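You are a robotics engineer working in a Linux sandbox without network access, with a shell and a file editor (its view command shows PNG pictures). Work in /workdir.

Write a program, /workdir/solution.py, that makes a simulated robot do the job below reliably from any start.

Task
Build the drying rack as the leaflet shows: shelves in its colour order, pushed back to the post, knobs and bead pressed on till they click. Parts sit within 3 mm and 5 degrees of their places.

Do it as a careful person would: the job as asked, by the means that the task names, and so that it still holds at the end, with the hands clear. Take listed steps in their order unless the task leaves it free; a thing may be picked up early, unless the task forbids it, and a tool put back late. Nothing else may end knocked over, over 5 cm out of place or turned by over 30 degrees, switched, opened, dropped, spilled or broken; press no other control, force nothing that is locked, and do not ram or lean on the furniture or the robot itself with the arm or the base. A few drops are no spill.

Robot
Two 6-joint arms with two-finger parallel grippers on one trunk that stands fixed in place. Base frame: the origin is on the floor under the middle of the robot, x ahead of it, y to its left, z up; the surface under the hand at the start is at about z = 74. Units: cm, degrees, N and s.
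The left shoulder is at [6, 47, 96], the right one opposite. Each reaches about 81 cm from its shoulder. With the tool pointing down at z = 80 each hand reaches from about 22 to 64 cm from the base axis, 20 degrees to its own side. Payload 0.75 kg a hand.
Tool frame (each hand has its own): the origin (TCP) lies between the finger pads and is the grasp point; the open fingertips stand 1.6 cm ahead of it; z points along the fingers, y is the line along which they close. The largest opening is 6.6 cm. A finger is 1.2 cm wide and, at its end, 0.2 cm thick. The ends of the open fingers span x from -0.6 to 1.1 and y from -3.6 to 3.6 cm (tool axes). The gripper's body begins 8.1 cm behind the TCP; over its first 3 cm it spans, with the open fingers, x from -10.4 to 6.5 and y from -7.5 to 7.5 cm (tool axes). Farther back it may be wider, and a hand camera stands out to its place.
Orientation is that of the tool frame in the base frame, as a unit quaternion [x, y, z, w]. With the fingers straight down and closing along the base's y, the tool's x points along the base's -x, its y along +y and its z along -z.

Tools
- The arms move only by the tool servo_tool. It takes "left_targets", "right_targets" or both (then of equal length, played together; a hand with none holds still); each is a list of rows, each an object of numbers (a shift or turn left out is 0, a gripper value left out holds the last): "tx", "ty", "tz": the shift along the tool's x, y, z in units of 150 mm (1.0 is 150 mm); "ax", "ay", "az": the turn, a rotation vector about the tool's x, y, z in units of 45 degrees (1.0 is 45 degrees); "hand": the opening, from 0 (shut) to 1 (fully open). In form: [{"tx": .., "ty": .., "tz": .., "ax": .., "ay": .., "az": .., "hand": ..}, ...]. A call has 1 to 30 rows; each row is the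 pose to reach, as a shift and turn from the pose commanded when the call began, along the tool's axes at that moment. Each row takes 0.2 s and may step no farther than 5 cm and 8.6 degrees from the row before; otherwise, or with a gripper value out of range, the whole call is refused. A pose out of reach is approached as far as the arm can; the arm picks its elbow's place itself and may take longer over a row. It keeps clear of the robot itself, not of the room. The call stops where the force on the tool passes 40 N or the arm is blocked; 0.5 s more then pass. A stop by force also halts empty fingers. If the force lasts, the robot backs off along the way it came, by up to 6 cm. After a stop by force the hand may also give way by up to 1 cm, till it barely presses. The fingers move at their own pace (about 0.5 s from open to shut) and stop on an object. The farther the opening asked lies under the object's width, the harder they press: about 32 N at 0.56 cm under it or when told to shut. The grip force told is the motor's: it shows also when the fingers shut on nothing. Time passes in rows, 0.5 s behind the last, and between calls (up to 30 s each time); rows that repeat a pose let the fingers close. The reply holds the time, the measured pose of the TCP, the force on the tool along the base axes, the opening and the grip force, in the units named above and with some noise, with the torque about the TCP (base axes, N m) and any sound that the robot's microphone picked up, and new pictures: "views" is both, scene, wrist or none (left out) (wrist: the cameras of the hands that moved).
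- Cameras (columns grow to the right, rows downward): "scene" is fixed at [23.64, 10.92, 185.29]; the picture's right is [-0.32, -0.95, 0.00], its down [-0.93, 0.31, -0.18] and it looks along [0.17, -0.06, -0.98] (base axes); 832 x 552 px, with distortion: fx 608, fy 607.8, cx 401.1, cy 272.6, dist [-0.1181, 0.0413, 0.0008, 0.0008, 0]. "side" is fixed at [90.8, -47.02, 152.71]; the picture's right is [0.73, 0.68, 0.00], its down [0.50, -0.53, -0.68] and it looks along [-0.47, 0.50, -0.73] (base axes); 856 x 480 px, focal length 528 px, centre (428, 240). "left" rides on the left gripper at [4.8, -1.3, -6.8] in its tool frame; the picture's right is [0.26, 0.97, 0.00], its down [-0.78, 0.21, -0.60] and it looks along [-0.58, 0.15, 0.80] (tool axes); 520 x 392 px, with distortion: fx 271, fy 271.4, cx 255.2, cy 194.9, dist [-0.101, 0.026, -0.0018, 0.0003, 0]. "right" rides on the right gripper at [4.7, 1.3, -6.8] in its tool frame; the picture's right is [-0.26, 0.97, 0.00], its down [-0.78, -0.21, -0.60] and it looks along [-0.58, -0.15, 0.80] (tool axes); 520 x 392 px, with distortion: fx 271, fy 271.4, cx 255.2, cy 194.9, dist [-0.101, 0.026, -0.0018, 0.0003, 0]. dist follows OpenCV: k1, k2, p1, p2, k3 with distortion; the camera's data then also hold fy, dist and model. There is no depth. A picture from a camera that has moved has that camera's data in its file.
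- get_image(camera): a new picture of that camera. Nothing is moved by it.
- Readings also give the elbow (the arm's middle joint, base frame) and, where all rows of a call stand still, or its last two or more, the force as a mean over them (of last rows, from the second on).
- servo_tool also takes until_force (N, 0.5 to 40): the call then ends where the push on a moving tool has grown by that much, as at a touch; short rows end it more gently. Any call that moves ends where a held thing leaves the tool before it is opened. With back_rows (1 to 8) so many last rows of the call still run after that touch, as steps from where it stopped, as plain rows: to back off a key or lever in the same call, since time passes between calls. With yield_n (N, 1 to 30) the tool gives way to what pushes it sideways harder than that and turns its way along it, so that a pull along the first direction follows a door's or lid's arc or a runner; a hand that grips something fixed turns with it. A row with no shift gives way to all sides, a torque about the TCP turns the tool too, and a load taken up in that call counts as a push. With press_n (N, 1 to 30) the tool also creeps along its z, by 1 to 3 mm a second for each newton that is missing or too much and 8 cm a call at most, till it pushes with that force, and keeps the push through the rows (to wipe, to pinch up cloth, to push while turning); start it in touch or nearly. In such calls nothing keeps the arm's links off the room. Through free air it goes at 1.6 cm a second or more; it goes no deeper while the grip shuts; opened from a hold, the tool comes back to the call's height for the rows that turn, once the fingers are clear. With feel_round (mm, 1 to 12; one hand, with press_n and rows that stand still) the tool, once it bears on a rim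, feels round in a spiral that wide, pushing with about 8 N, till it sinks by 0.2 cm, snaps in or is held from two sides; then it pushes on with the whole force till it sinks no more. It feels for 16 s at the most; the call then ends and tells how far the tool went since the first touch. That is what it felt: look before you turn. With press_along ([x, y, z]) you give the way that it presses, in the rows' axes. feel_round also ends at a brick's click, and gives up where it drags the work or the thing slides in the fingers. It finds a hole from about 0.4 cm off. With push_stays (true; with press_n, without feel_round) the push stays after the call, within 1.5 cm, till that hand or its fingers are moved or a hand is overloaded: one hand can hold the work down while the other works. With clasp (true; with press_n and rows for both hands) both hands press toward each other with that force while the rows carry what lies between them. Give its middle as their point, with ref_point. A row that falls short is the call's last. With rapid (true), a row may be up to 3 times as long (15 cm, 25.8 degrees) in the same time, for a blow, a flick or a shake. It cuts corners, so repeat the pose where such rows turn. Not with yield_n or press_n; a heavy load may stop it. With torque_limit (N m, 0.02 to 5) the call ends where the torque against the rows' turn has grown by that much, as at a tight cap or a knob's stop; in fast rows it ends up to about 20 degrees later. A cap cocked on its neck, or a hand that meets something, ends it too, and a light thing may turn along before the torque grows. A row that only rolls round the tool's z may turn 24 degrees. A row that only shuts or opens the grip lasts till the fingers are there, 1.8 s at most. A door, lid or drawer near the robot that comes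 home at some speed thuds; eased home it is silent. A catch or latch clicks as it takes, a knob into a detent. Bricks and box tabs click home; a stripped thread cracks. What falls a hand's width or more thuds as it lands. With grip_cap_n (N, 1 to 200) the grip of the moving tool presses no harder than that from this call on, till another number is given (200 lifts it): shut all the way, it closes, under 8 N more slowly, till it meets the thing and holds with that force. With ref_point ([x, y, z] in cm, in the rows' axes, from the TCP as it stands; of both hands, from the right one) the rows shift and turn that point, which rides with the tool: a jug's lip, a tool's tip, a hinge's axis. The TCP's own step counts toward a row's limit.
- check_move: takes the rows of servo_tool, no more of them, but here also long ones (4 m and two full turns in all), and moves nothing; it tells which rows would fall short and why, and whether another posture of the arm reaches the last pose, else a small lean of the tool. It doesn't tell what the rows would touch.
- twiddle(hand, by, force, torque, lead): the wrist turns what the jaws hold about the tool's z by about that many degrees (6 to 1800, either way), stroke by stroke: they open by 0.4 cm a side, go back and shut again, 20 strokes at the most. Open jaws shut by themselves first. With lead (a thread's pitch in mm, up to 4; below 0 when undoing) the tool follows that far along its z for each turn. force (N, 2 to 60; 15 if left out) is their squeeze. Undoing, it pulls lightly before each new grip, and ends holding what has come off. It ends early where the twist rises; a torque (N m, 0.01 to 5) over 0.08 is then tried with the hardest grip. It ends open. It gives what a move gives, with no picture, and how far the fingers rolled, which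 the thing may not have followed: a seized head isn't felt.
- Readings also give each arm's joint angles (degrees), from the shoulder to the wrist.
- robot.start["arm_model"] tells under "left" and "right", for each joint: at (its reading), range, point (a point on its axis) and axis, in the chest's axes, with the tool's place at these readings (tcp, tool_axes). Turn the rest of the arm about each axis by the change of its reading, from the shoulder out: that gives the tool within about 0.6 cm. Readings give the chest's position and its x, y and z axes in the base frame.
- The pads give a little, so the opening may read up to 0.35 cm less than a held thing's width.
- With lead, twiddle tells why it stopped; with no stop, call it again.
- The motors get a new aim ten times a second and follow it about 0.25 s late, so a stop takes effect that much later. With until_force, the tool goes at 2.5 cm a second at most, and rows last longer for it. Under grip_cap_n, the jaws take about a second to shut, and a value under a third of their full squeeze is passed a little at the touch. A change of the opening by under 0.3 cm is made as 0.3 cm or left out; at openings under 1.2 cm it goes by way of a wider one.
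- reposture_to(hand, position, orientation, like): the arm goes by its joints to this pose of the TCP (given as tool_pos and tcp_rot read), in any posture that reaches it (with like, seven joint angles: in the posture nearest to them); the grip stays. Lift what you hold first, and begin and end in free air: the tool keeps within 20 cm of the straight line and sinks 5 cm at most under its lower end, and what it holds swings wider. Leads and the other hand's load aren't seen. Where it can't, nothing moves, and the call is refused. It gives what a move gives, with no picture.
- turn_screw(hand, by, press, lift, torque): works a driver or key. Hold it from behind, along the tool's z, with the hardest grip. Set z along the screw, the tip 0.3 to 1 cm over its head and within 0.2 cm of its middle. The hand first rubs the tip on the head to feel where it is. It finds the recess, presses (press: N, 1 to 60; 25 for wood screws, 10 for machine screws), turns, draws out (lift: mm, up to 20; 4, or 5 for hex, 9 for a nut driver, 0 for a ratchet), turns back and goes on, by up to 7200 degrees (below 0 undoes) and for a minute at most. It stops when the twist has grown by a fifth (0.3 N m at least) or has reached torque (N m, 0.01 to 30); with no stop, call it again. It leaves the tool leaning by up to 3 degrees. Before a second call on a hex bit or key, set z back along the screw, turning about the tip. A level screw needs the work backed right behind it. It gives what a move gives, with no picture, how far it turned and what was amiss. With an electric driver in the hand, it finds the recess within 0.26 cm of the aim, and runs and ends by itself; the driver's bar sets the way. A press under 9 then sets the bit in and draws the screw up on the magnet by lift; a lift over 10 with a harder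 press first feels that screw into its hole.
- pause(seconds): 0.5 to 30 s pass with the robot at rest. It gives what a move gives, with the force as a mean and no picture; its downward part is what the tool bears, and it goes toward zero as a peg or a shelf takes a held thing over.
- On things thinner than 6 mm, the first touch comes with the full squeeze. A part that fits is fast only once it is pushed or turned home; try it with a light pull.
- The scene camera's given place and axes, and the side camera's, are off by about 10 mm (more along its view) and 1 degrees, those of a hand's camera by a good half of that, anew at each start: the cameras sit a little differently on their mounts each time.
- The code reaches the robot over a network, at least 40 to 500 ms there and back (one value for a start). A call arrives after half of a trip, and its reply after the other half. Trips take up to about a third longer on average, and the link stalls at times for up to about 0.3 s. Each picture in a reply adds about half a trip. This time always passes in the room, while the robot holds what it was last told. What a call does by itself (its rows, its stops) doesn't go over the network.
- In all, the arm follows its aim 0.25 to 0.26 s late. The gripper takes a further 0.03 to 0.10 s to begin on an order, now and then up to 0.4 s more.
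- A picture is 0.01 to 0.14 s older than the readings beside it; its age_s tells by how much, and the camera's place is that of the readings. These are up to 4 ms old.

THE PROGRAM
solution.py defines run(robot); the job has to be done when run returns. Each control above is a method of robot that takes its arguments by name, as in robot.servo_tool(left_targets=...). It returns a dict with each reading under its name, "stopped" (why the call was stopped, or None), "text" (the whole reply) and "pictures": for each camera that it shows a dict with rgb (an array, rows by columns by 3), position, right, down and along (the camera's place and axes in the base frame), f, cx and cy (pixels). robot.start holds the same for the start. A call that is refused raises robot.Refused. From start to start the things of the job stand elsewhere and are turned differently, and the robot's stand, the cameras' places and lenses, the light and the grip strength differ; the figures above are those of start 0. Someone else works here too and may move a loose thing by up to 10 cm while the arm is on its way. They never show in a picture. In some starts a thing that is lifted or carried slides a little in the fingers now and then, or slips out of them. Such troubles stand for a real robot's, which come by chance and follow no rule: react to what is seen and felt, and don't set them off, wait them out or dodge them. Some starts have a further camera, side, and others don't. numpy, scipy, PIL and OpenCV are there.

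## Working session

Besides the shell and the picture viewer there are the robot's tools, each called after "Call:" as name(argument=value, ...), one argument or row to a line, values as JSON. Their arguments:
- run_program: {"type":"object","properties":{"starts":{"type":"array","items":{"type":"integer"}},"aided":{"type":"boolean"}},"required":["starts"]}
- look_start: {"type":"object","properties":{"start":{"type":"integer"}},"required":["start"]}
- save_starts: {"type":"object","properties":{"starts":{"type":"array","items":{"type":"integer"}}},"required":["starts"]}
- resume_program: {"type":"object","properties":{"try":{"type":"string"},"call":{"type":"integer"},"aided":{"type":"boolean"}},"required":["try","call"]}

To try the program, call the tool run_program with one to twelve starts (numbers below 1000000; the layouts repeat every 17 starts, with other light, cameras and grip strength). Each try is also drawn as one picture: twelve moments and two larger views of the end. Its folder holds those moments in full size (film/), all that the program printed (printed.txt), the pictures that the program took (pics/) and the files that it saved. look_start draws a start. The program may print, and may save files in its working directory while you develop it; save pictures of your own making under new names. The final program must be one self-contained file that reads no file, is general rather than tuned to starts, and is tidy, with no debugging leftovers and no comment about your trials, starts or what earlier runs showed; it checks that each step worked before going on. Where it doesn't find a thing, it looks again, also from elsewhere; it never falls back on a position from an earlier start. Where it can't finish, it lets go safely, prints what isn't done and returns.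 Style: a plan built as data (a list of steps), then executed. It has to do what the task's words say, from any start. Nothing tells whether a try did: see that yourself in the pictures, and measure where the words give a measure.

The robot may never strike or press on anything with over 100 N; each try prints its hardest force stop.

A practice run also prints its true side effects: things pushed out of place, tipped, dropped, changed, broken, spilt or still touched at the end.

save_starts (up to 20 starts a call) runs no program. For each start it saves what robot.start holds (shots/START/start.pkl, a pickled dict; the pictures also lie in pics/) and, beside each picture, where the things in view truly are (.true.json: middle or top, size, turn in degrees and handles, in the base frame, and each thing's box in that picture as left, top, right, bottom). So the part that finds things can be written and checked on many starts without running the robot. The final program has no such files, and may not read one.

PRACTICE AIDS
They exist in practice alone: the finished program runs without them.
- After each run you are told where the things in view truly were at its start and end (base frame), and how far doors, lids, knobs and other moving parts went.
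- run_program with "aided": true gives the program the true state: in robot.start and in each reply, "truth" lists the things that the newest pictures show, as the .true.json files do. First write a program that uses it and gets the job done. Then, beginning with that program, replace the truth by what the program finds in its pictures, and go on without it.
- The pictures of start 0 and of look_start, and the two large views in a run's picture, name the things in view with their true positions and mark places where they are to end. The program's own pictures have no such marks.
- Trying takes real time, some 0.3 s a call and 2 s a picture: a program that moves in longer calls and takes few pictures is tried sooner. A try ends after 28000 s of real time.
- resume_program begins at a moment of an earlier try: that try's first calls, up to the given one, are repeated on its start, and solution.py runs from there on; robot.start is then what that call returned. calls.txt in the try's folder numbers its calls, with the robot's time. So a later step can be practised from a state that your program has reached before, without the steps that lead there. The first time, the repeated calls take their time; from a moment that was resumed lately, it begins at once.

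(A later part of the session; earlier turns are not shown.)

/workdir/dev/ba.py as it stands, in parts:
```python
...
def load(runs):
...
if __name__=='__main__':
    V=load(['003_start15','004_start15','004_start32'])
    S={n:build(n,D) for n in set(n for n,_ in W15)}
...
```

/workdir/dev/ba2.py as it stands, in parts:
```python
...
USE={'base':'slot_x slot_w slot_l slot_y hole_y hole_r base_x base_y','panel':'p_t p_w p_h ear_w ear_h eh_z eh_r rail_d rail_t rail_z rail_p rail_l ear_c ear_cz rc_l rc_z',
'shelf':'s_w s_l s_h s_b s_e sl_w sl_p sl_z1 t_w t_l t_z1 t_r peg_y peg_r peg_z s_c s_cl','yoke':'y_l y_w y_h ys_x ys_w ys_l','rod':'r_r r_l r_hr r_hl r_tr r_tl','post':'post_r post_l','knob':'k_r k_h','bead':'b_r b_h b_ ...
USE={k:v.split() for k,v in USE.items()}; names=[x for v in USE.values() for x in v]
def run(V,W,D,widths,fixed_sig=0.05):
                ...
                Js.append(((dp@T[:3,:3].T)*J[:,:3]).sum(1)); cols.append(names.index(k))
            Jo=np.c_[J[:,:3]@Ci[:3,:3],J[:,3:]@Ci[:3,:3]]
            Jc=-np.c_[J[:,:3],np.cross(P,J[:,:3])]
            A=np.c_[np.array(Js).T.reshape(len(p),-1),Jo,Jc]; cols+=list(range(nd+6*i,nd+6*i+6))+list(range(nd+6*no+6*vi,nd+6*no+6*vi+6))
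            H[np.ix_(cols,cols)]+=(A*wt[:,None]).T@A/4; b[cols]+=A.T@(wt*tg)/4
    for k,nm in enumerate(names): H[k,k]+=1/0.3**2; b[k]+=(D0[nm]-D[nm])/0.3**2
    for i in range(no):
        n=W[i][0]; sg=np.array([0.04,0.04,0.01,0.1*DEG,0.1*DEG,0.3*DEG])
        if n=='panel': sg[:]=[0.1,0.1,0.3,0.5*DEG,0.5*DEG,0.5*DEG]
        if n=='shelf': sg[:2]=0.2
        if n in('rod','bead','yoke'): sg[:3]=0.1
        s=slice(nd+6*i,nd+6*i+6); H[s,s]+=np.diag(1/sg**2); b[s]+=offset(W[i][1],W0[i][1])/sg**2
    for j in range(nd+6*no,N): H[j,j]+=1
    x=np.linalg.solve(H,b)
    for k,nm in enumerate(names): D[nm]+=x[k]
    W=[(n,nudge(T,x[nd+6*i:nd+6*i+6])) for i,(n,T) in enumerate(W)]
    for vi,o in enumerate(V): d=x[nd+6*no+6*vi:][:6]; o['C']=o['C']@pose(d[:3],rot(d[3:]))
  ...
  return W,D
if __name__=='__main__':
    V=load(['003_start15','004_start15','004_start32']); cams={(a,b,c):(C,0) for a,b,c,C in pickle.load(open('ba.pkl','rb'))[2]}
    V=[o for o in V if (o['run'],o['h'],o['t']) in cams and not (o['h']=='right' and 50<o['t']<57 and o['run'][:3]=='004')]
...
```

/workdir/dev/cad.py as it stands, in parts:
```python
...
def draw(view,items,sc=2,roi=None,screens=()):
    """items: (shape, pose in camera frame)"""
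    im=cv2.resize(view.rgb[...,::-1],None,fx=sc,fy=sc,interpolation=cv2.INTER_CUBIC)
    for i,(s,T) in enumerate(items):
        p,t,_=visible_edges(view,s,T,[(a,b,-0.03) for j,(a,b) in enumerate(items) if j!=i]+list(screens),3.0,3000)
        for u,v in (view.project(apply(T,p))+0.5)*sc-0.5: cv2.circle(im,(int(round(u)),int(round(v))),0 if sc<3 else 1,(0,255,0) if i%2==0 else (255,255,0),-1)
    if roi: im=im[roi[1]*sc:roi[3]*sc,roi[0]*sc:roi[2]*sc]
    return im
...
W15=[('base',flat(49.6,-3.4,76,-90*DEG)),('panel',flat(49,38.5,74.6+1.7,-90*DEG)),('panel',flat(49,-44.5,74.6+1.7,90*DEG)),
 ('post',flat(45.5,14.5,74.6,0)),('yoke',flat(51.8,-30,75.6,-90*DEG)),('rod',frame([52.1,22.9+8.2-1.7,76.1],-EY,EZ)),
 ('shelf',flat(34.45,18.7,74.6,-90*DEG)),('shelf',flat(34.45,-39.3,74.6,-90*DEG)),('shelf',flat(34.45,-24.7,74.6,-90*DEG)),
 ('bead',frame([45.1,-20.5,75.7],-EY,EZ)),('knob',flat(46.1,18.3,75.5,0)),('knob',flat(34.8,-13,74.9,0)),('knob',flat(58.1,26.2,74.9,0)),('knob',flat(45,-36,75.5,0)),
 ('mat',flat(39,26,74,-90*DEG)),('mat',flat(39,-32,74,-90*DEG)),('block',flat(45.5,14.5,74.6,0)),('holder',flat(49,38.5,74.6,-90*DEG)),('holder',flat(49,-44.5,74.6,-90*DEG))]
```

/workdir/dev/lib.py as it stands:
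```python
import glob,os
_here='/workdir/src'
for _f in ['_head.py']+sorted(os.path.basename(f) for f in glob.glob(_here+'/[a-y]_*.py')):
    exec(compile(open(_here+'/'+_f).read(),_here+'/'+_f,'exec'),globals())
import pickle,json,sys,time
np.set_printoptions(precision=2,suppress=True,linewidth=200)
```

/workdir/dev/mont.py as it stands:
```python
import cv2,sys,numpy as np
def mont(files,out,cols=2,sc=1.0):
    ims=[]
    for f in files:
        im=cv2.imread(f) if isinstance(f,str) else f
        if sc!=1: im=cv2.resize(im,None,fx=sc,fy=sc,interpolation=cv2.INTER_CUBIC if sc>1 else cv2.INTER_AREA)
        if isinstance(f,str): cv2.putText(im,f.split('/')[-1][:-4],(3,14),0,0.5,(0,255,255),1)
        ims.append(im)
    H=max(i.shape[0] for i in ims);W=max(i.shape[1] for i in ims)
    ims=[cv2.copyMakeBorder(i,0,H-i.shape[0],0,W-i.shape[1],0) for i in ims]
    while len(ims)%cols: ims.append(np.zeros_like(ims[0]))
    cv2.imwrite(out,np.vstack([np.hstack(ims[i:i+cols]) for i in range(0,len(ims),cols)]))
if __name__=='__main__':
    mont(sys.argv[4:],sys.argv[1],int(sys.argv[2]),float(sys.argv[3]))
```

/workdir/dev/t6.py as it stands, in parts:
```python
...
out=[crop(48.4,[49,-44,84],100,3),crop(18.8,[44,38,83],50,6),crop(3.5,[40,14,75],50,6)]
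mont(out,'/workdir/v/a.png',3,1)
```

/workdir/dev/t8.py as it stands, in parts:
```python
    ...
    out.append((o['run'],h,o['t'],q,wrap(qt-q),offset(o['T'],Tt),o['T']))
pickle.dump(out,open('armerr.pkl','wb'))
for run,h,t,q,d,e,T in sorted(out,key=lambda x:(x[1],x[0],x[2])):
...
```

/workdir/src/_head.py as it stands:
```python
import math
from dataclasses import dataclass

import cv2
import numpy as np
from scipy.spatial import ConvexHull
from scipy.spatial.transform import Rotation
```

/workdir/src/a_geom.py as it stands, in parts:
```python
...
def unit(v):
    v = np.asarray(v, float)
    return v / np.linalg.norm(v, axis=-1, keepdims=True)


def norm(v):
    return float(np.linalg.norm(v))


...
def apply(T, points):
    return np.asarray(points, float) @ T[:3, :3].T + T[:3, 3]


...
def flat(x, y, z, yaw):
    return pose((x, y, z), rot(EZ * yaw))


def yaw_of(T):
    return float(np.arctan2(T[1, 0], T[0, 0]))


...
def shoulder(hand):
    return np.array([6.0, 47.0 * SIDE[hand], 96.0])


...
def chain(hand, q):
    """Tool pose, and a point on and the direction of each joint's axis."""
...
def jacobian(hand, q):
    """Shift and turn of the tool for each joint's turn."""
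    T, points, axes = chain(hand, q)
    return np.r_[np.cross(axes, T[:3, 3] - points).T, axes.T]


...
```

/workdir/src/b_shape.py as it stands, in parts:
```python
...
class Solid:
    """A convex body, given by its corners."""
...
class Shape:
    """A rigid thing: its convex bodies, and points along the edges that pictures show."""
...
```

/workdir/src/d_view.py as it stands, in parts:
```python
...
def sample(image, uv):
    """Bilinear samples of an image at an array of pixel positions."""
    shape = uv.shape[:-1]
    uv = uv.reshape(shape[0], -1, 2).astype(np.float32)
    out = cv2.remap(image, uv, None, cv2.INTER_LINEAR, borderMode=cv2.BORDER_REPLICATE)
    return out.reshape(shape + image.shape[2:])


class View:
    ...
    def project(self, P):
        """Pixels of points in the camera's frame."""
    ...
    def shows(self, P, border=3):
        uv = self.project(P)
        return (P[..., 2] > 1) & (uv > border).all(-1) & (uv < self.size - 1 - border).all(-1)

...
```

```bash
cd /workdir/dev && cat > t9.py <<'E'
from lib import *
out=pickle.load(open('armerr.pkl','rb'))
def torques(h,q):
    T,P,A=chain(h,q)
    ms=[(2,(P[1]+P[2])/2,0.8),(3,P[2]+0.35*(P[3]-P[2]),0.5),(4,P[2]+0.85*(P[3]-P[2]),0.45),(6,apply(T,[0,0,-11]),0.9)]
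    return np.array([sum(np.dot(A[j],np.cross(c-P[j],-EZ*m*9.8))/100 for k,c,m in ms if j<k) for j in range(6)]),T
def feats(h,q):
    tau,T=torques(h,q); J=jacobian(h,q); F={}
    for j in range(6): F['o%d'%j]=J[:,j]*DEG
    for j in range(1,5): F['c%d'%j]=J[:,j]*DEG*tau[j]
    for j in range(1,5): F['b%d'%j]=J[:,j]*DEG*np.tanh(tau[j]/0.03)
    for j in range(6): F['s%d'%j]=J[:,j]*DEG*q[j]
    for i,e in enumerate(np.eye(3)):
        F['w%d'%i]=np.r_[e,0,0,0]; F['t%d'%i]=np.r_[T[:3,i],0,0,0]
    for i in range(2):
        e=np.eye(3)[i]; F['wr%d'%i]=np.r_[np.cross(e,T[:3,3]-shoulder(h)),e]*DEG; F['tr%d'%i]=np.r_[0,0,0,T[:3,i]]*DEG
    _,P,A=chain(h,q)
    F['l0']=np.r_[unit(P[2]-P[1]),0,0,0]; F['l1']=np.r_[unit(P[3]-P[2]),0,0,0]
    return F
Wt=np.array([1/0.05]*3+[1/(0.15*DEG)]*3)
def fit(rows,names,show=False):
    A=np.concatenate([np.array([feats(r[1],r[3])[n] for n in names]).T*Wt[:,None] for r in rows]); y=np.concatenate([r[5]*Wt for r in rows])
    w=np.ones(len(y))
    for it in range(8):
        x=np.linalg.solve((A*w[:,None]).T@A+np.eye(len(names))/1.5**2,A.T@(w*y)); e=(y-A@x).reshape(-1,6); w=np.repeat(1/(1+(e**2).mean(1)/4),6)
    e=e/Wt*[1,1,1,57.3,57.3,57.3]
    print('  med abs',np.median(np.abs(e),0).round(3),{n:round(float(v),2) for n,v in zip(names,x)})
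    if show:
        for r,ee in zip(rows,e): print('     ',r[0][2:],r[2],(r[3]/DEG).round().astype(int),ee)
O=['o%d'%j for j in range(6)]; C=['c%d'%j for j in range(1,5)]; B=['b%d'%j for j in range(1,5)]; Wd=['w0','w1','w2']; Tl=['t0','t1','t2']; TR=['tr0','tr1'];WR=['wr0','wr1'];S=['s%d'%j for j in range(6)]
for h in SIDE:
  for st in('15','32'):
    rows=[r for r in out if r[1]==h and r[0].endswith(st)]
    print(h,st,len(rows))
    for names in (O,O+C,O+C+Tl,O+C+Tl+Wd+TR+WR,O+C+B+Tl+Wd+TR+WR+S+['l0','l1']):
        fit(rows,names,show=False)
    if st=='15': fit(rows,O+C+Tl+Wd+TR+WR,True)
E
python t9.py
```

```text
left 15 21
  med abs [0.09 0.03 0.05 0.14 0.28 0.18] {'o0': -0.45, 'o1': 0.07, 'o2': -0.28, 'o3': 1.51, 'o4': 0.52, 'o5': -1.62}
  med abs [0.09 0.04 0.06 0.11 0.26 0.15] {'o0': -0.44, 'o1': -0.18, 'o2': 0.18, 'o3': 1.47, 'o4': 0.58, 'o5': -1.58, 'c1': 0.04, 'c2': -0.14, 'c3': -0.45, 'c4': 0.58}
  med abs [0.04 0.04 0.07 0.13 0.25 0.15] {'o0': -0.57, 'o1': -0.11, 'o2': 0.13, 'o3': 1.45, 'o4': 0.5, 'o5': -1.7, 'c1': 0.03, 'c2': -0.1, 'c3': -0.55, 'c4': 0.66, 't0': -0.13, 't1': 0.08, 't2': -0.04}
  med abs [0.03 0.03 0.06 0.12 0.08 0.08] {'o0': -0.48, 'o1': -0.11, 'o2': 0.2, 'o3': 1.69, 'o4': 0.63, 'o5': -1.75, 'c1': 0.02, 'c2': -0.08, 'c3': -0.26, 'c4': 0.13, 't0': -0.09, 't1': 0.06, 't2': -0.12, 'w0': 0.04, 'w1': -0.16, 'w2': -0.08, 'tr0': 0.48, 'tr1': 0.09, 'wr0': 0.01, 'wr1': -0.1}
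  med abs [0.02 0.03 0.05 0.1  0.07 0.08] {'o0': -0.63, 'o1': -0.14, 'o2': 0.61, 'o3': 1.72, 'o4': 0.67, 'o5': -1.8, 'c1': 0.09, 'c2': -0.17, 'c3': -0.57, 'c4': 0.1, 'b1': -0.14, 'b2': 0.61, 'b3': 0.05, 'b4': 0.03, 't0': -0.06, 't1': 0.06, 't2': -0.08, 'w0': -0.16, 'w1': -0.0, 'w2': -0.17, 'tr0': 0.51, 'tr1': 0.06, 'wr0': -0.07, 'wr1': -0.18, 's0': -0.22, 's1': -0.7, 's2': -0.35, 's3': -0.09, 's4': -0.05, 's5': -0.07, 'l0': 0.26, 'l1': 0.2}
  med abs [0.03 0.03 0.06 0.12 0.08 0.08] {'o0': -0.48, 'o1': -0.11, 'o2': 0.2, 'o3': 1.69, 'o4': 0.63, 'o5': -1.75, 'c1': 0.02, 'c2': -0.08, 'c3': -0.26, 'c4': 0.13, 't0': -0.09, 't1': 0.06, 't2': -0.12, 'w0': 0.04, 'w1': -0.16, 'w2': -0.08, 'tr0': 0.48, 'tr1': 0.09, 'wr0': 0.01, 'wr1': -0.1}
      3_start15 0.0 [-52  18  73   0  89 -52] [-0.03 -0.02 -0.06  0.12 -0.08 -0.  ]
      3_start15 10.6 [-49  35  76   3  44  -6] [ 0.04  0.01 -0.05 -0.26  0.08 -0.05]
      3_start15 15.3 [-50  14 116   0  49 -51] [-0.05 -0.01 -0.03  0.04 -0.06 -0.13]
      3_start15 17.2 [ -78   15  135   64   41 -133] [ 0.02 -0.04 -0.06 -0.19 -0.03  0.1 ]
      3_start15 23.9 [-25  38  78   0  63 -24] [ 0.08 -0.04 -0.02  0.23 -0.02 -0.13]
      3_start15 29.9 [ -35   -3  149  114   28 -140] [-0.09 -0.05  0.06  0.06 -0.16  0.08]
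      3_start15 31.6 [ -29  -17  150  111   26 -129] [-0.03  0.08  0.24 -0.18  1.08  0.33]
      3_start15 34.1 [-14   0  98   2  70 -15] [ 0.12  0.12 -0.07 -0.14  0.17 -0.14]
      4_start15 0.0 [-52  18  73   0  89 -52] [-0.03 -0.02 -0.06  0.11 -0.08 -0.01]
      4_start15 1.9 [-43  22 103  -8  62 -39] [-0.04 -0.    0.01  0.02 -0.04 -0.07]
      4_start15 3.5 [-38  25 114 -24  51 -50] [-0.01 -0.03  0.02 -0.14 -0.04 -0.09]
      4_start15 7.4 [-39  14 130 -35  29  81] [ 0.01  0.07 -0.06 -0.23  0.08 -0.05]
      4_start15 8.6 [-40  13 136 -54  24  98] [-0.    0.06 -0.07 -0.4   0.05  0.02]
      4_start15 14.3 [-29  15  94  20  71 -95] [-0.    0.    0.12  0.04  0.   -0.24]
      4_start15 15.5 [-29  15  93  30  76 -97] [ 0.03  0.1   0.12 -0.51  0.14 -0.15]
      4_start15 17.5 [-22   1 116  17  49 -53] [-0.07  0.02  0.06  0.    0.08  0.07]
      4_start15 18.8 [-20   8 123  18  32 -44] [-0.06  0.01  0.04 -0.01 -0.17  0.02]
      4_start15 22.9 [-25  48  55  -5  86 -25] [ 0.05 -0.06  0.    0.23  0.12 -0.06]
      4_start15 26.9 [-37  11 103  -7  35  12] [ 0.1   0.01 -0.09 -0.07 -0.01  0.01]
      4_start15 31.9 [-51  58  27   2  85 -11] [ 0.01 -0.09  0.06  0.11  0.13  0.16]
      4_start15 33.4 [-46  55  53   2  59  -7] [-0.01  0.03  0.06  0.12  0.44  0.32]
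left 32 13
  med abs [0.07 0.06 0.07 0.13 0.19 0.09] {'o0': -0.5, 'o1': 0.15, 'o2': -0.39, 'o3': 1.59, 'o4': 0.68, 'o5': -1.89}
  med abs [0.08 0.03 0.04 0.16 0.09 0.1 ] {'o0': -0.47, 'o1': -0.06, 'o2': 0.17, 'o3': 1.51, 'o4': 0.75, 'o5': -1.8, 'c1': 0.03, 'c2': -0.18, 'c3': -0.1, 'c4': 0.54}
  med abs [0.07 0.04 0.04 0.15 0.08 0.1 ] {'o0': -0.54, 'o1': 0.04, 'o2': 0.2, 'o3': 1.51, 'o4': 0.66, 'o5': -1.87, 'c1': 0.03, 'c2': -0.17, 'c3': -0.27, 'c4': 0.62, 't0': -0.05, 't1': 0.05, 't2': -0.06}
  med abs [0.02 0.04 0.04 0.12 0.1  0.07] {'o0': -0.4, 'o1': -0.76, 'o2': 0.71, 'o3': 1.45, 'o4': 0.88, 'o5': -1.71, 'c1': 0.06, 'c2': -0.2, 'c3': -0.34, 'c4': 0.33, 't0': -0.04, 't1': 0.03, 't2': -0.11, 'w0': 0.13, 'w1': -0.22, 'w2': -0.23, 'tr0': 0.17, 'tr1': -0.06, 'wr0': 0.14, 'wr1': -0.06}
  med abs [0.02 0.03 0.03 0.12 0.1  0.05] {'o0': -0.65, 'o1': -0.73, 'o2': -0.27, 'o3': 1.39, 'o4': 0.99, 'o5': -1.74, 'c1': 0.24, 'c2': -0.18, 'c3': -0.35, 'c4': 0.09, 'b1': -0.73, 'b2': -0.27, 'b3': 0.03, 'b4': 0.02, 't0': -0.03, 't1': 0.03, 't2': -0.08, 'w0': -0.02, 'w1': -0.07, 'w2': -0.23, 'tr0': 0.22, 'tr1': -0.02, 'wr0': 0.19, 'wr1': -0.17, 's0': -0.36, 's1': -0.71, 's2': 0.39, 's3': -0.03, 's4': 0.15, 's5': -0.06, 'l0': 0.01, 'l1': 0.05}
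right 15 16
  med abs [0.06 0.06 0.03 0.13 0.14 0.06] {'o0': -0.41, 'o1': 0.76, 'o2': -1.39, 'o3': 0.38, 'o4': 2.01, 'o5': 0.74}
  med abs [0.02 0.07 0.04 0.11 0.09 0.07] {'o0': -0.4, 'o1': 0.94, 'o2': -1.02, 'o3': 0.42, 'o4': 2.15, 'o5': 0.75, 'c1': -0.01, 'c2': -0.13, 'c3': -0.93, 'c4': 0.09}
  med abs [0.04 0.06 0.03 0.11 0.09 0.08] {'o0': -0.35, 'o1': 0.91, 'o2': -1.05, 'o3': 0.43, 'o4': 2.08, 'o5': 0.81, 'c1': -0.01, 'c2': -0.09, 'c3': -0.87, 'c4': 0.18, 't0': -0.1, 't1': -0.03, 't2': -0.03}
  med abs [0.03 0.02 0.02 0.12 0.08 0.04] {'o0': -0.02, 'o1': 0.91, 'o2': -0.62, 'o3': 0.34, 'o4': 1.95, 'o5': 1.15, 'c1': 0.0, 'c2': -0.08, 'c3': -0.29, 'c4': -0.16, 't0': -0.05, 't1': -0.01, 't2': -0.08, 'w0': 0.35, 'w1': -0.12, 'w2': 0.02, 'tr0': -0.07, 'tr1': -0.13, 'wr0': 0.29, 'wr1': -0.18}
  med abs [0.01 0.01 0.04 0.13 0.07 0.09] {'o0': 0.17, 'o1': 0.93, 'o2': 0.27, 'o3': 0.35, 'o4': 2.13, 'o5': 1.09, 'c1': 0.02, 'c2': -0.24, 'c3': -0.34, 'c4': -0.0, 'b1': 0.93, 'b2': 0.27, 'b3': 0.03, 'b4': -0.0, 't0': -0.04, 't1': -0.0, 't2': -0.03, 'w0': -0.05, 'w1': -0.41, 'w2': -0.13, 'tr0': -0.07, 'tr1': -0.19, 'wr0': 0.53, 'wr1': -0.46, 's0': -0.35, 's1': -0.85, 's2': -0.48, 's3': 0.04, 's4': -0.23, 's5': 0.06, 'l0': 0.54, 'l1': 0.07}
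  med abs [0.03 0.02 0.02 0.12 0.08 0.04] {'o0': -0.02, 'o1': 0.91, 'o2': -0.62, 'o3': 0.34, 'o4': 1.95, 'o5': 1.15, 'c1': 0.0, 'c2': -0.08, 'c3': -0.29, 'c4': -0.16, 't0': -0.05, 't1': -0.01, 't2': -0.08, 'w0': 0.35, 'w1': -0.12, 'w2': 0.02, 'tr0': -0.07, 'tr1': -0.13, 'wr0': 0.29, 'wr1': -0.18}
      3_start15 0.0 [42 11 80  0 90 42] [-0.02  0.01 -0.04  0.01  0.09  0.03]
      3_start15 36.8 [36 31 92  0 57 36] [-0.03  0.02 -0.02 -0.05 -0.03 -0.03]
      3_start15 38.7 [23 31 84  0 65 23] [-0.02 -0.03  0.01 -0.05 -0.04  0.08]
      3_start15 41.4 [  48   29  134 -122   50  164] [ 0.03  0.01 -0.02  0.12 -0.12  0.11]
      3_start15 46.5 [ 44  18  96 -44  81 116] [ 0.   -0.07  0.35  0.82  0.4   0.  ]
      3_start15 48.4 [ 43  29 106 -56  74 135] [ 0.01  0.06 -0.07 -0.34 -0.06 -0.13]
      3_start15 53.1 [ 11 -36 147 -23  21  30] [ 0.06 -0.3   0.3   0.84  1.84  0.27]
      3_start15 55.3 [  17   -4  169 -160   52  175] [-0.28 -0.09  0.24  0.58  0.47 -0.06]
      4_start15 0.0 [42 11 80  0 90 42] [-0.02  0.01 -0.04  0.01  0.09  0.03]
      4_start15 39.6 [34 36 86  0 58 33] [-0.01 -0.    0.   -0.02 -0.12  0.02]
      4_start15 42.5 [ 29  32  98  18  42 -63] [ 0.02 -0.03 -0.01  0.14 -0.05  0.07]
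      4_start15 45.3 [19 41 67  4 81 18] [ 0.05  0.    0.   -0.11  0.03  0.01]
      4_start15 49.6 [ 40  38  84 -16  63 118] [ 0.05  0.01  0.02  0.    0.04 -0.02]
      4_start15 59.8 [ 38  23 105   5  66  15] [-0.03 -0.03  0.    0.19 -0.06  0.01]
      4_start15 61.8 [47 40 62 -1 68  7] [-0.    0.01 -0.01  0.08 -0.04  0.1 ]
      4_start15 63.3 [42 56 48 -1 56  2] [ 0.07  0.04  0.   -0.14  0.14 -0.18]
right 32 7
  med abs [0.05 0.03 0.01 0.12 0.05 0.04] {'o0': -0.44, 'o1': 0.77, 'o2': -1.44, 'o3': 0.49, 'o4': 2.08, 'o5': 0.82}
  med abs [0.04 0.06 0.04 0.15 0.08 0.03] {'o0': -0.44, 'o1': 0.83, 'o2': -0.79, 'o3': 0.51, 'o4': 2.18, 'o5': 0.8, 'c1': 0.0, 'c2': -0.2, 'c3': -0.32, 'c4': -0.22}
  med abs [0.03 0.05 0.02 0.13 0.06 0.03] {'o0': -0.39, 'o1': 0.79, 'o2': -0.68, 'o3': 0.54, 'o4': 1.81, 'o5': 0.83, 'c1': 0.0, 'c2': -0.11, 'c3': -0.0, 'c4': -0.53, 't0': -0.15, 't1': -0.02, 't2': -0.17}
  med abs [0.01 0.01 0.01 0.03 0.07 0.04] {'o0': -0.1, 'o1': 0.82, 'o2': -0.74, 'o3': 0.42, 'o4': 1.79, 'o5': 1.14, 'c1': -0.02, 'c2': -0.03, 'c3': 0.14, 'c4': -0.39, 't0': -0.04, 't1': 0.03, 't2': 0.02, 'w0': 0.36, 'w1': -0.13, 'w2': 0.25, 'tr0': -0.04, 'tr1': -0.22, 'wr0': 0.08, 'wr1': 0.17}
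  med abs [0.01 0.01 0.01 0.05 0.07 0.02] {'o0': -0.02, 'o1': 0.23, 'o2': -0.19, 'o3': 0.34, 'o4': 1.75, 'o5': 1.16, 'c1': 0.03, 'c2': -0.02, 'c3': -0.09, 'c4': -0.54, 'b1': 0.23, 'b2': -0.19, 'b3': -0.0, 'b4': 0.01, 't0': -0.02, 't1': 0.01, 't2': -0.06, 'w0': 0.24, 'w1': -0.21, 'w2': 0.15, 'tr0': -0.06, 'tr1': -0.19, 'wr0': 0.09, 'wr1': 0.22, 's0': -0.1, 's1': -0.47, 's2': -0.14, 's3': 0.34, 's4': -0.06, 's5': 0.07, 'l0': 0.11, 'l1': 0.15}
```

```bash
cd /workdir/dev && python - <<'E'
from lib import *
t=json.load(open('/workdir/shots/1/pics/000_scene.true.json')); print(json.dumps(t)[:900])
for s in range(17):
    st=pickle.load(open(f'/workdir/shots/{s}/start.pkl','rb')); p=st['pictures']['scene']
    print(s,np.array(p['position']).round(0),np.array(p['along']),round(p['f']),np.asarray(p['rgb']).shape[:2],np.array(st['left_tool_pos']).round(0),np.array(st['right_tool_pos']).round(0))
E
```

```text
{"time_s": 0.0, "things": [{"name": "rack base", "centre": [48.2, 3.7, 75.0], "size": [17.6, 15.2, 2.0], "yaw": 75.0, "tilt": 0, "foot_top_z": [74.0, 76.0], "box": [302, 255, 372, 336]}, {"name": "side panel", "centre": [49.0, 43.1, 85.4], "size": [1.7, 11.0, 21.5], "yaw": -90.0, "tilt": 0, "foot_top_z": [74.6, 96.1], "box": [367, 444, 420, 482]}, {"name": "side panel", "centre": [49.0, -39.1, 85.4], "size": [1.7, 11.0, 21.5], "yaw": 90.0, "tilt": 0, "foot_top_z": [74.6, 96.1], "box": [237, 96, 297, 143]}, {"name": "stop post", "centre": [45.5, 19.5, 82.1], "size": [1.2, 1.2, 15.0], "yaw": -90.0, "tilt": 0, "foot_top_z": [74.6, 89.6], "box": [366, 352, 374, 358]}, {"name": "yoke", "centre": [51.8, -25.0, 76.0], "size": [16.0, 5.2, 0.9], "yaw": -90.0, "tilt": 0, "foot_top_z": [75.6, 76.5], "box": [262, 156, 304, 224]}, {"name": "handle rod", "centre": [52.1, 27.9, 76.1], "size":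 [2.2, 2.2
0 [ 24.  11. 185.] [ 0.17 -0.06 -0.98] 608 (552, 832) [ 36.  20. 104.] [ 34. -11.  98.]
1 [ 39.  19. 219.] [-0.04 -0.1  -0.99] 608 (552, 832) [ 32.  14. 104.] [ 38. -16.  98.]
2 [ 24.  10. 185.] [ 0.2  -0.02 -0.98] 576 (552, 832) [ 34.  24. 106.] [ 27. -10. 106.]
3 [ 71.  10. 223.] [-0.21  0.03 -0.98] 680 (552, 832) [35. 35. 98.] [ 35.  -5. 103.]
4 [ 45.  -2. 195.] [-0.06  0.06 -1.  ] 504 (552, 832) [ 36.  22. 105.] [ 28.  -7. 107.]
5 [ 21.   3. 198.] [ 0.17 -0.07 -0.98] 619 (552, 832) [ 37.  67. 107.] [ 37. -20. 101.]
6 [ 26.   9. 189.] [ 0.16 -0.1  -0.98] 502 (552, 832) [ 29.   5. 108.] [ 37. -20. 103.]
7 [ 20.   2. 186.] [ 0.19 -0.01 -0.98] 594 (552, 832) [ 34.  10. 100.] [ 33. -14. 105.]
8 [  6. -22. 210.] [ 0.26  0.2  -0.94] 680 (552, 832) [ 36.  22. 106.] [ 33. -12.  98.]
9 [ 12.  26. 183.] [ 0.26 -0.28 -0.92] 549 (552, 832) [ 33.  13. 104.] [ 35. -23. 104.]
10 [ 24.   7. 183.] [ 0.18 -0.06 -0.98] 590 (552, 832) [ 33.  13. 102.] [ 37. -19. 102.]
11 [  7.   2. 183.] [ 0.3   0.01 -0.95] 660 (552, 832) [ 37.  26. 107.] [ 35.  -8. 103.]
12 [ 14. -27. 222.] [ 0.21  0.15 -0.96] 680 (552, 832) [ 33.  71. 100.] [ 31. -16. 108.]
13 [ 15.  21. 184.] [ 0.27 -0.2  -0.94] 535 (552, 832) [ 34.   9. 103.] [ 36. -21. 102.]
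14 [  7. -14. 192.] [ 0.29  0.07 -0.96] 625 (552, 832) [37. 66. 99.] [ 37. -20. 105.]
15 [ 53.   0. 187.] [-0.17 -0.03 -0.99] 561 (552, 832) [ 33.  12. 102.] [ 37. -20. 104.]
16 [ 14. -18. 219.] [ 0.22  0.08 -0.97] 680 (552, 832) [ 33.  12. 104.] [ 33. -13. 103.]
```

```bash
cd /workdir/dev && cat > t10.py <<'E'
from lib import *
from mont import mont
ims=[]; K=3.2
def px(p): return (int((62-p[1])*K),int((82-p[0])*K))
def rect(im,c,sx,sy,yaw,col,th=1):
    T=flat(c[0],c[1],0,yaw*DEG); P=apply(T,[(a*sx/2,b*sy/2,0) for a,b in((1,1),(1,-1),(-1,-1),(-1,1))])
    P=np.array([px(p) for p in P])
    cv2.fillPoly(im,[P],col) if th<0 else cv2.polylines(im,[P],True,col,th,cv2.LINE_AA); return T
for s in range(17):
    th={}
    for f in glob.glob(f'/workdir/shots/{s}/pics/*.true.json'):
        for t in json.load(open(f))['things']: th[t['name'],tuple(t['centre'])]=t
    im=np.full((int(62*K),int(120*K),3),255,np.uint8)
    pan=[t for t in th.values() if t['name']=='side panel']
    for t in pan:
        c=t['centre']; sg=1 if c[1]>0 else -1; rect(im,(c[0]-10,c[1]-sg*12.1),30,33,0,(215,215,215),-1)
    for t in th.values():
        c=t['centre']; n=t['name']
        if n=='rack board': continue
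        col={'rack base':(0,90,200),'slatted shelf':(200,60,0),'shelf knob':(0,0,255),'end bead':(200,0,200)}.get(n,(0,0,0))
        sz=t['size']
        if n=='handle rod': rect(im,c,16.3,2,0+90,col); continue
        T=rect(im,c,sz[0],sz[1],t['yaw'],col,-1 if n in('shelf knob','end bead') else 1)
        if n=='rack base': cv2.circle(im,px(apply(T,[0,5.6,0])),2,col,-1); bs=(c,t['yaw'])
        if n=='slatted shelf': cv2.circle(im,px(apply(T,[0,-6.5,0])),3,col,-1)
    cv2.line(im,px((82,0)),px((20,0)),(0,200,0)); cv2.line(im,px((40,62)),px((40,-60)),(0,200,0))
    cv2.putText(im,str(s),(3,18),0,0.7,(0,0,0),2); cv2.rectangle(im,(0,0),im.shape[1::-1],(0,0,0),2); ims.append(im)
    print(s,bs,'c=%.1f'%np.mean([t['centre'][1] for t in pan]),sorted(set(t['name'] for t in th.values())-{'rack base','slatted shelf','shelf knob','end bead','side panel','handle rod','yoke','stop post','rack board'}),len(th))
mont(ims,'/workdir/v/a.png',4)
E
python t10.py
```

```text
0 ([51.2, 2.3, 75.0], -22.0) c=2.1 [] 16
1 ([48.2, 3.7, 75.0], 75.0) c=2.0 [] 16
2 ([44.8, 6.2, 75.0], 25.0) c=7.0 [] 16
3 ([46.5, 12.6, 75.0], 178.0) c=12.0 [] 16
4 ([40.5, 7.5, 75.0], 22.0) c=7.0 [] 16Traceback (most recent call last):
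  File "/workdir/dev/t10.py", line 21, in <module>
    sz=t['size']
       ~^^^^^^^^
KeyError: 'size'
```

View /workdir/v/a.png

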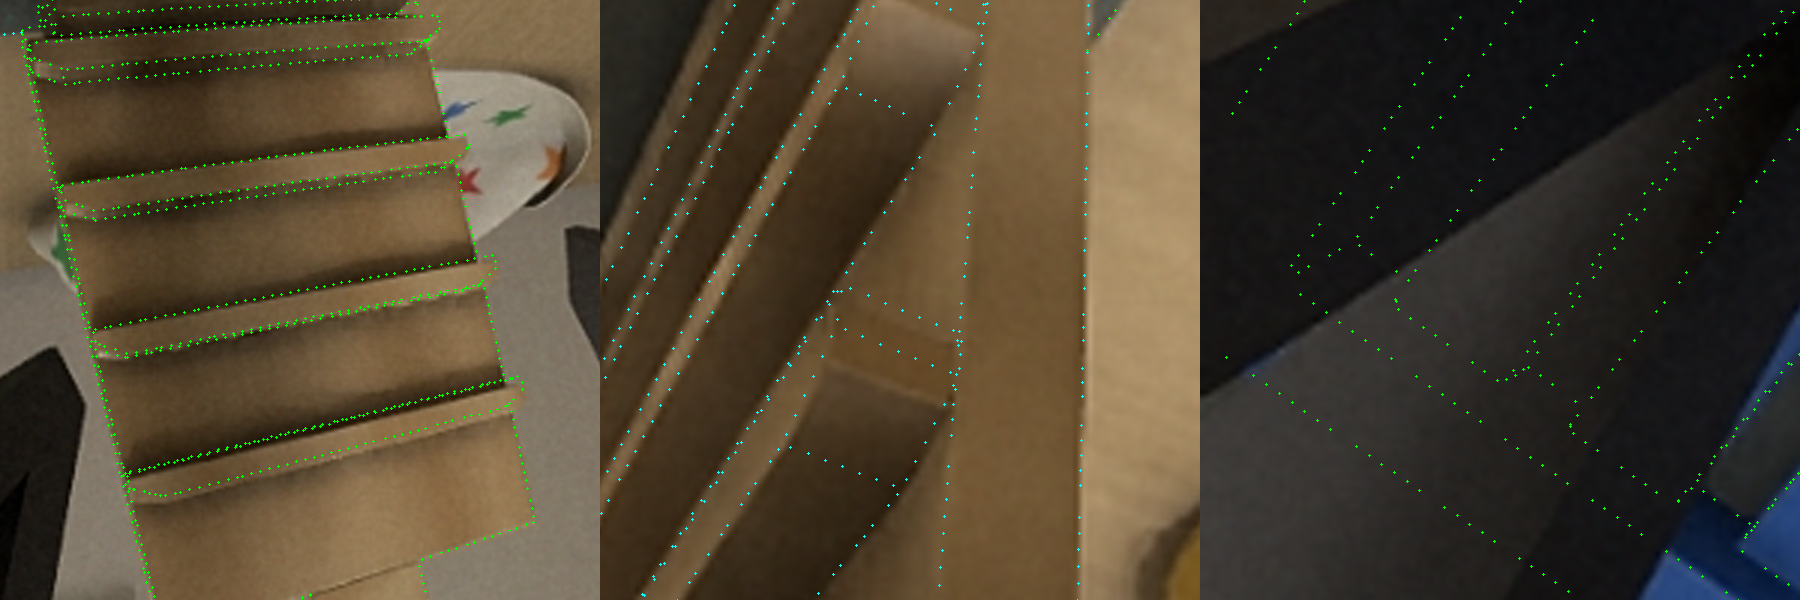

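```bash
cd /workdir/dev && sed -i "s/        sz=t\['size'\]/        sz=t.get('size',[3,3]); t.setdefault('yaw',0)/" t10.py && python t10.py
```

```text
0 ([51.2, 2.3, 75.0], -22.0) c=2.1 [] 16
1 ([48.2, 3.7, 75.0], 75.0) c=2.0 [] 16
2 ([44.8, 6.2, 75.0], 25.0) c=7.0 [] 16
3 ([46.5, 12.6, 75.0], 178.0) c=12.0 [] 16
4 ([40.5, 7.5, 75.0], 22.0) c=7.0 [] 16
5 ([46.0, -8.6, 75.0], -116.0) c=-8.1 ['yellow t-shirt'] 16
6 ([49.5, -9.5, 75.0], 179.0) c=-8.0 [] 16
7 ([54.6, -2.6, 75.0], -92.0) c=-2.2 [] 16
8 ([47.0, 5.0, 75.0], 7.0) c=7.0 [] 16
9 ([41.2, -5.2, 75.0], 16.0) c=-3.0 [] 16
10 ([52.6, -4.9, 75.0], 10.0) c=-3.0 [] 16
11 ([43.4, 7.0, 75.0], 160.0) c=7.0 [] 16
12 ([55.7, -1.0, 75.0], -92.0) c=-3.2 ['yellow t-shirt'] 16
13 ([50.4, -1.1, 75.0], -80.0) c=-3.0 [] 16
14 ([45.8, -9.8, 75.0], 0.0) c=-8.0 ['yellow t-shirt'] 16
15 ([49.6, -3.4, 75.0], -90.0) c=-3.0 [] 16
16 ([44.8, -3.0, 75.0], -174.0) c=-2.8 [] 16
```

View /workdir/v/a.png

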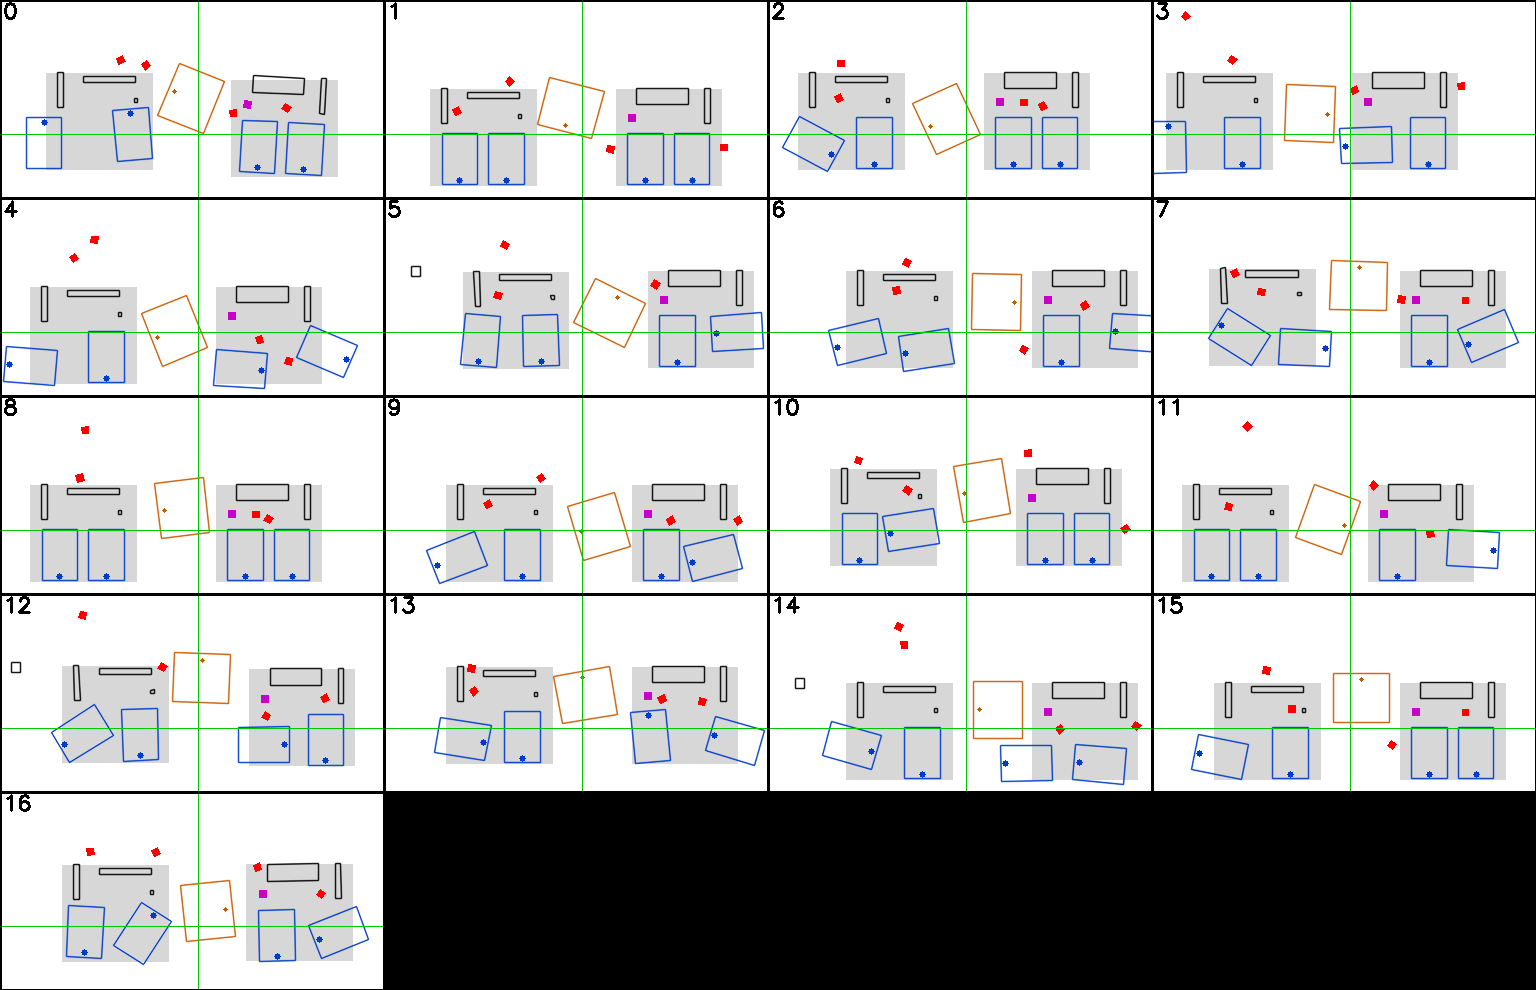

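```bash
cd /workdir/dev && cat > t11.py <<'E'
from ba import *
V=load(['003_start15','004_start15']); W,D,cams=pickle.load(open('ba.pkl','rb')); cams={(a,b,c):C for a,b,c,C in cams}
V=[o for o in V if (o['run'],o['h'],o['t']) in cams]
ims=[]
for o in V:
    C=cams[o['run'],o['h'],o['t']]
    T=flat(49,38.5,74.6,-90*DEG) if o['h']=='left' else flat(49,-44.5,74.6,90*DEG)
    E=inv(C)@T
    if o['v'].shows(apply(E,[[0,0,4],[0,0,8],[0,0,12]])).sum()<2 or norm(E[:3,3])>40: continue
    eye=inv(E)[:3,3]; print(o['run'],o['h'],o['t'],eye)
    if eye[0]<5: continue
    ys=np.arange(-6.5,0,0.025); zs=np.arange(22,-0.5,-0.025)
    P=np.stack(np.broadcast_arrays(1.25,ys[None]*(1 if eye[1]<0 else -1),zs[:,None]),-1)
    im=sample(o['v'].rgb[...,::-1].copy(),o['v'].project(apply(E,P)))
    im=np.clip(im*1.35,0,255).astype(np.uint8)
    for z in np.arange(0,22,0.5):
        y=int(round((22-z)/0.025)); cv2.line(im,(0,y),(18 if z%1==0 else 8,y),(0,255,0)); cv2.line(im,(245,y),(260,y),(0,255,0))
        if z%1==0: cv2.putText(im,str(int(z)),(18,y+4),0,0.4,(0,255,0))
    ims.append(im)
mont(ims[:5],'/workdir/v/a.png',len(ims[:5]))
E
python t11.py
```

```text
003_start15 left 15.3 [ 20.3  -24.73  16.42]
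003_start15 left 29.9 [  4.84 -18.16  14.89]
003_start15 left 34.1 [  0.98 -10.37  32.74]
003_start15 right 41.4 [20.22 14.86  5.36]
003_start15 right 46.5 [22.82  8.27 23.87]
003_start15 right 48.4 [20.32  7.78 11.91]
003_start15 right 53.1 [ 1.42 21.69 27.03]
003_start15 right 55.3 [ 2.05 21.67 13.6 ]
004_start15 left 14.3 [12.09 -5.68 25.04]
004_start15 left 15.5 [ 9.92 -4.75 26.3 ]
004_start15 left 17.5 [  4.9  -12.16  23.05]
004_start15 left 18.8 [  3.29 -12.05  16.2 ]
004_start15 right 49.6 [31.14  5.05 11.83]
```

View /workdir/v/a.png

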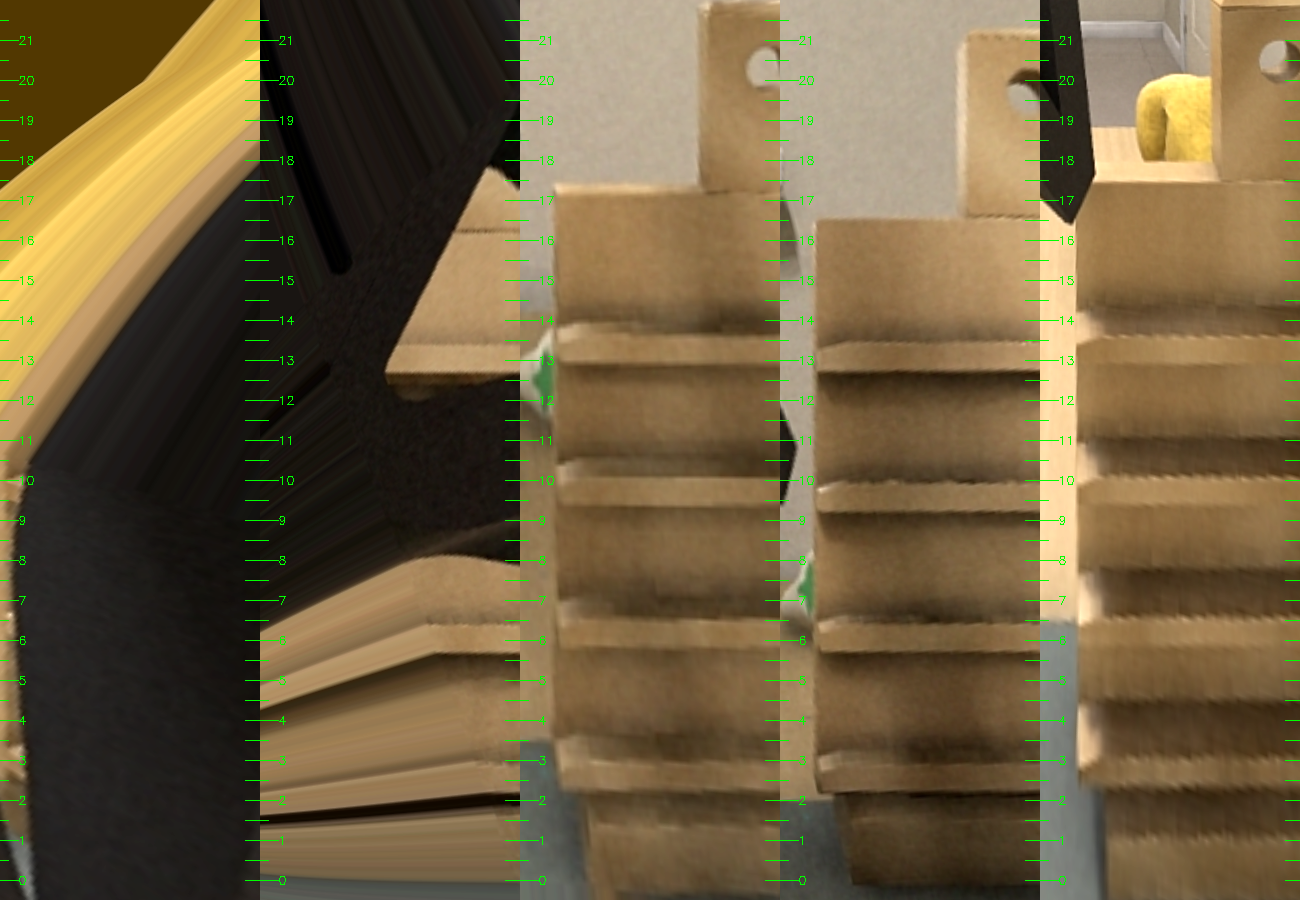

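```bash
cd /workdir/dev && cat > ba3.py <<'E'
import cad,ba2
from ba2 import *
old=cad.build
def build(name,D):
    if name!='panel': return old(name,D)
    g=type('o',(),D); t=g.p_t/2
    S=[box(-t,t,-5.5,5.5,g.p_ten,g.p_h),box(-t,t,-3,3,0,g.p_ten),Solid([(a*(t-c),b*(g.ear_w/2-c),z) for a in(-1,1) for b in(-1,1) for c,z in((0,g.p_h),(0,21.5-g.ear_cz),(g.ear_c,21.5))])]
    S+=[Solid([(x,b*(5.5-dy),g.rail_z+k*g.rail_p-dz) for x in(t,t+g.rail_d) for b in(-1,1) for dy,dz in((0,g.rail_t),(0,g.rc_z),(g.rc_l,0))]) for k in range(4)]
    return Shape(S,rims=[((x,0,g.eh_z),EX,g.eh_r) for x in(-t,t)])
ba2.build=build
USE['panel']='p_t p_ten p_h ear_w eh_z eh_r rail_d rail_t rail_z rail_p ear_c ear_cz rc_l rc_z'.split(); ba2.names[:]=[x for v in USE.values() for x in v]
W,D,cams=pickle.load(open('ba.pkl','rb')); cams={(a,b,c):C for a,b,c,C in cams}
D.update(p_ten=1.45,p_h=16.65,eh_z=19.85,rail_z=2.95,rail_p=3.4,rail_t=0.68,rc_l=0.65,rc_z=0.3,p_t=0.88)
W=list(W); W[1]=('panel',flat(49,38.15,74.6,-90*DEG)); W[2]=('panel',flat(49,-44.15,74.6,90*DEG))
W0=pickle.load(open('ba.pkl','rb'))[0]
for i in(1,2): W[i]=('panel',flat(*W0[i][1][:2,3],74.6,yaw_of(W15[i][1])))
src=open('ba2.py').read().replace("[0.1,0.1,0.3,0.5*DEG,0.5*DEG,0.5*DEG]","[0.1,0.1,0.005,0.2*DEG,0.2*DEG,0.3*DEG]")
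exec(src[src.index('def run'):src.index("if __name__")].replace('build(','ba2.build('))
V=load(['003_start15','004_start15','004_start32'])
V=[o for o in V if (o['run'],o['h'],o['t']) in cams and not (o['run'][:3]=='003' and o['t'] in(53.1,55.3,31.6))]
for o in V: o['C']=cams[o['run'],o['h'],o['t']]
W,D=run(V,W,D,(4,3,3,2,2,1.5,1.5,1,1,1,0.7,0.7))
pickle.dump((W,D,[(o['run'],o['h'],o['t'],o['C']) for o in V]),open('ba3.pkl','wb'))
S=build('panel',D); ims=[]
for o in V:
    if (o['run'],o['t']) in(('003_start15',48.4),('004_start15',18.8),('004_start15',15.5)):
        i=1 if o['h']=='left' else 2
        ims.append(draw(o['v'],[(S,inv(o['C'])@W[i][1])],2,(110,0,410,392)))
mont(ims,'/workdir/v/a.png',3)
E
python ba3.py
```

```text
0.7 {'base': 0.77, 'panel': 0.72, 'post': 0.81, 'rod': 0.61, 'shelf': 0.82, 'knob': 0.79, 'mat': 0.74, 'block': 0.75, 'holder': 0.65, 'yoke': 0.88, 'bead': 0.64}
0.7 {'base': 0.77, 'panel': 0.72, 'post': 0.8, 'rod': 0.62, 'shelf': 0.82, 'knob': 0.8, 'mat': 0.75, 'block': 0.75, 'holder': 0.68, 'yoke': 0.88, 'bead': 0.64}
{'slot_x': 6.094, 'slot_w': 0.966, 'slot_l': 6.078, 'slot_y': -0.796, 'hole_y': 5.628, 'hole_r': 0.614, 'base_x': 8.795, 'base_y': 7.593, 'p_t': 0.851, 'p_ten': 1.45, 'p_h': 16.583, 'ear_w': 3.206, 'eh_z': 19.803, 'eh_r': 0.577, 'rail_d': 0.794, 'rail_t': 0.692, 'rail_z': 2.861, 'rail_p': 3.483, 'ear_c': 0.175, 'ear_cz': 0.197, 'rc_l': 0.143, 'rc_z': 0.2, 's_w': 11.108, 's_l': 11.485, 's_h': 0.818, 's_b': 0.968, 's_e': 0.941, 'sl_w': 1.081, 'sl_p': 1.709, 'sl_z1': 0.331, 't_w': 3.377, 't_l': 4.57, 't_z1': 0.817, 't_r': 0.752, 'peg_y': 3.085, 'peg_r': 0.393, 'peg_z': 1.765, 's_c': 0.409, 's_cl': 0.476, 'y_l': 15.995, 'y_w': 5.196, 'y_h': 0.861, 'ys_x': 6.104, 'ys_w': 0.997, 'ys_l': 3.28, 'r_r': 0.469, 'r_l': 14.538, 'r_hr': 1.054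, 'r_hl': 1.692, 'r_tr': 0.376, 'r_tl': 1.007, 'post_r': 0.591, 'post_l': 14.966, 'k_r': 1.029, 'k_h': 1.805, 'b_r': 1.081, 'b_h': 2.015, 'b_hole': 0.495, 'blk': 1.505, 'blk_h': 1.372, 'hold_w': 4.788, 'hold_t': 1.085, 'hold_h': 1.707, 'm_x': 14.974, 'm_y': 16.501}
base [-0.01 -0.01 -0.    0.02  0.02  0.02]; panel [ 0.02 -0.12  0.   -0.16 -0.15 -0.17]; panel [ 0.01 -0.02  0.    0.07  0.01 -0.02]; yoke [-0.01  0.01 -0.01 -0.01 -0.02 -0.  ]; rod [-0.01 -0.01  0.   -0.04  0.   -0.07]; shelf [ 0.01 -0.01  0.01 -0.01 -0.   -0.02]; shelf [ 0.03  0.02  0.   -0.   -0.01  0.06]; shelf [ 0.02 -0.01  0.01  0.01 -0.05  0.04]; bead [-0.   -0.01 -0.   -0.    0.   -0.04]; holder [ 0.01  0.07 -0.   -0.01 -0.01 -0.16]; holder [-0.    0.    0.    0.01  0.01  0.03]; 
```

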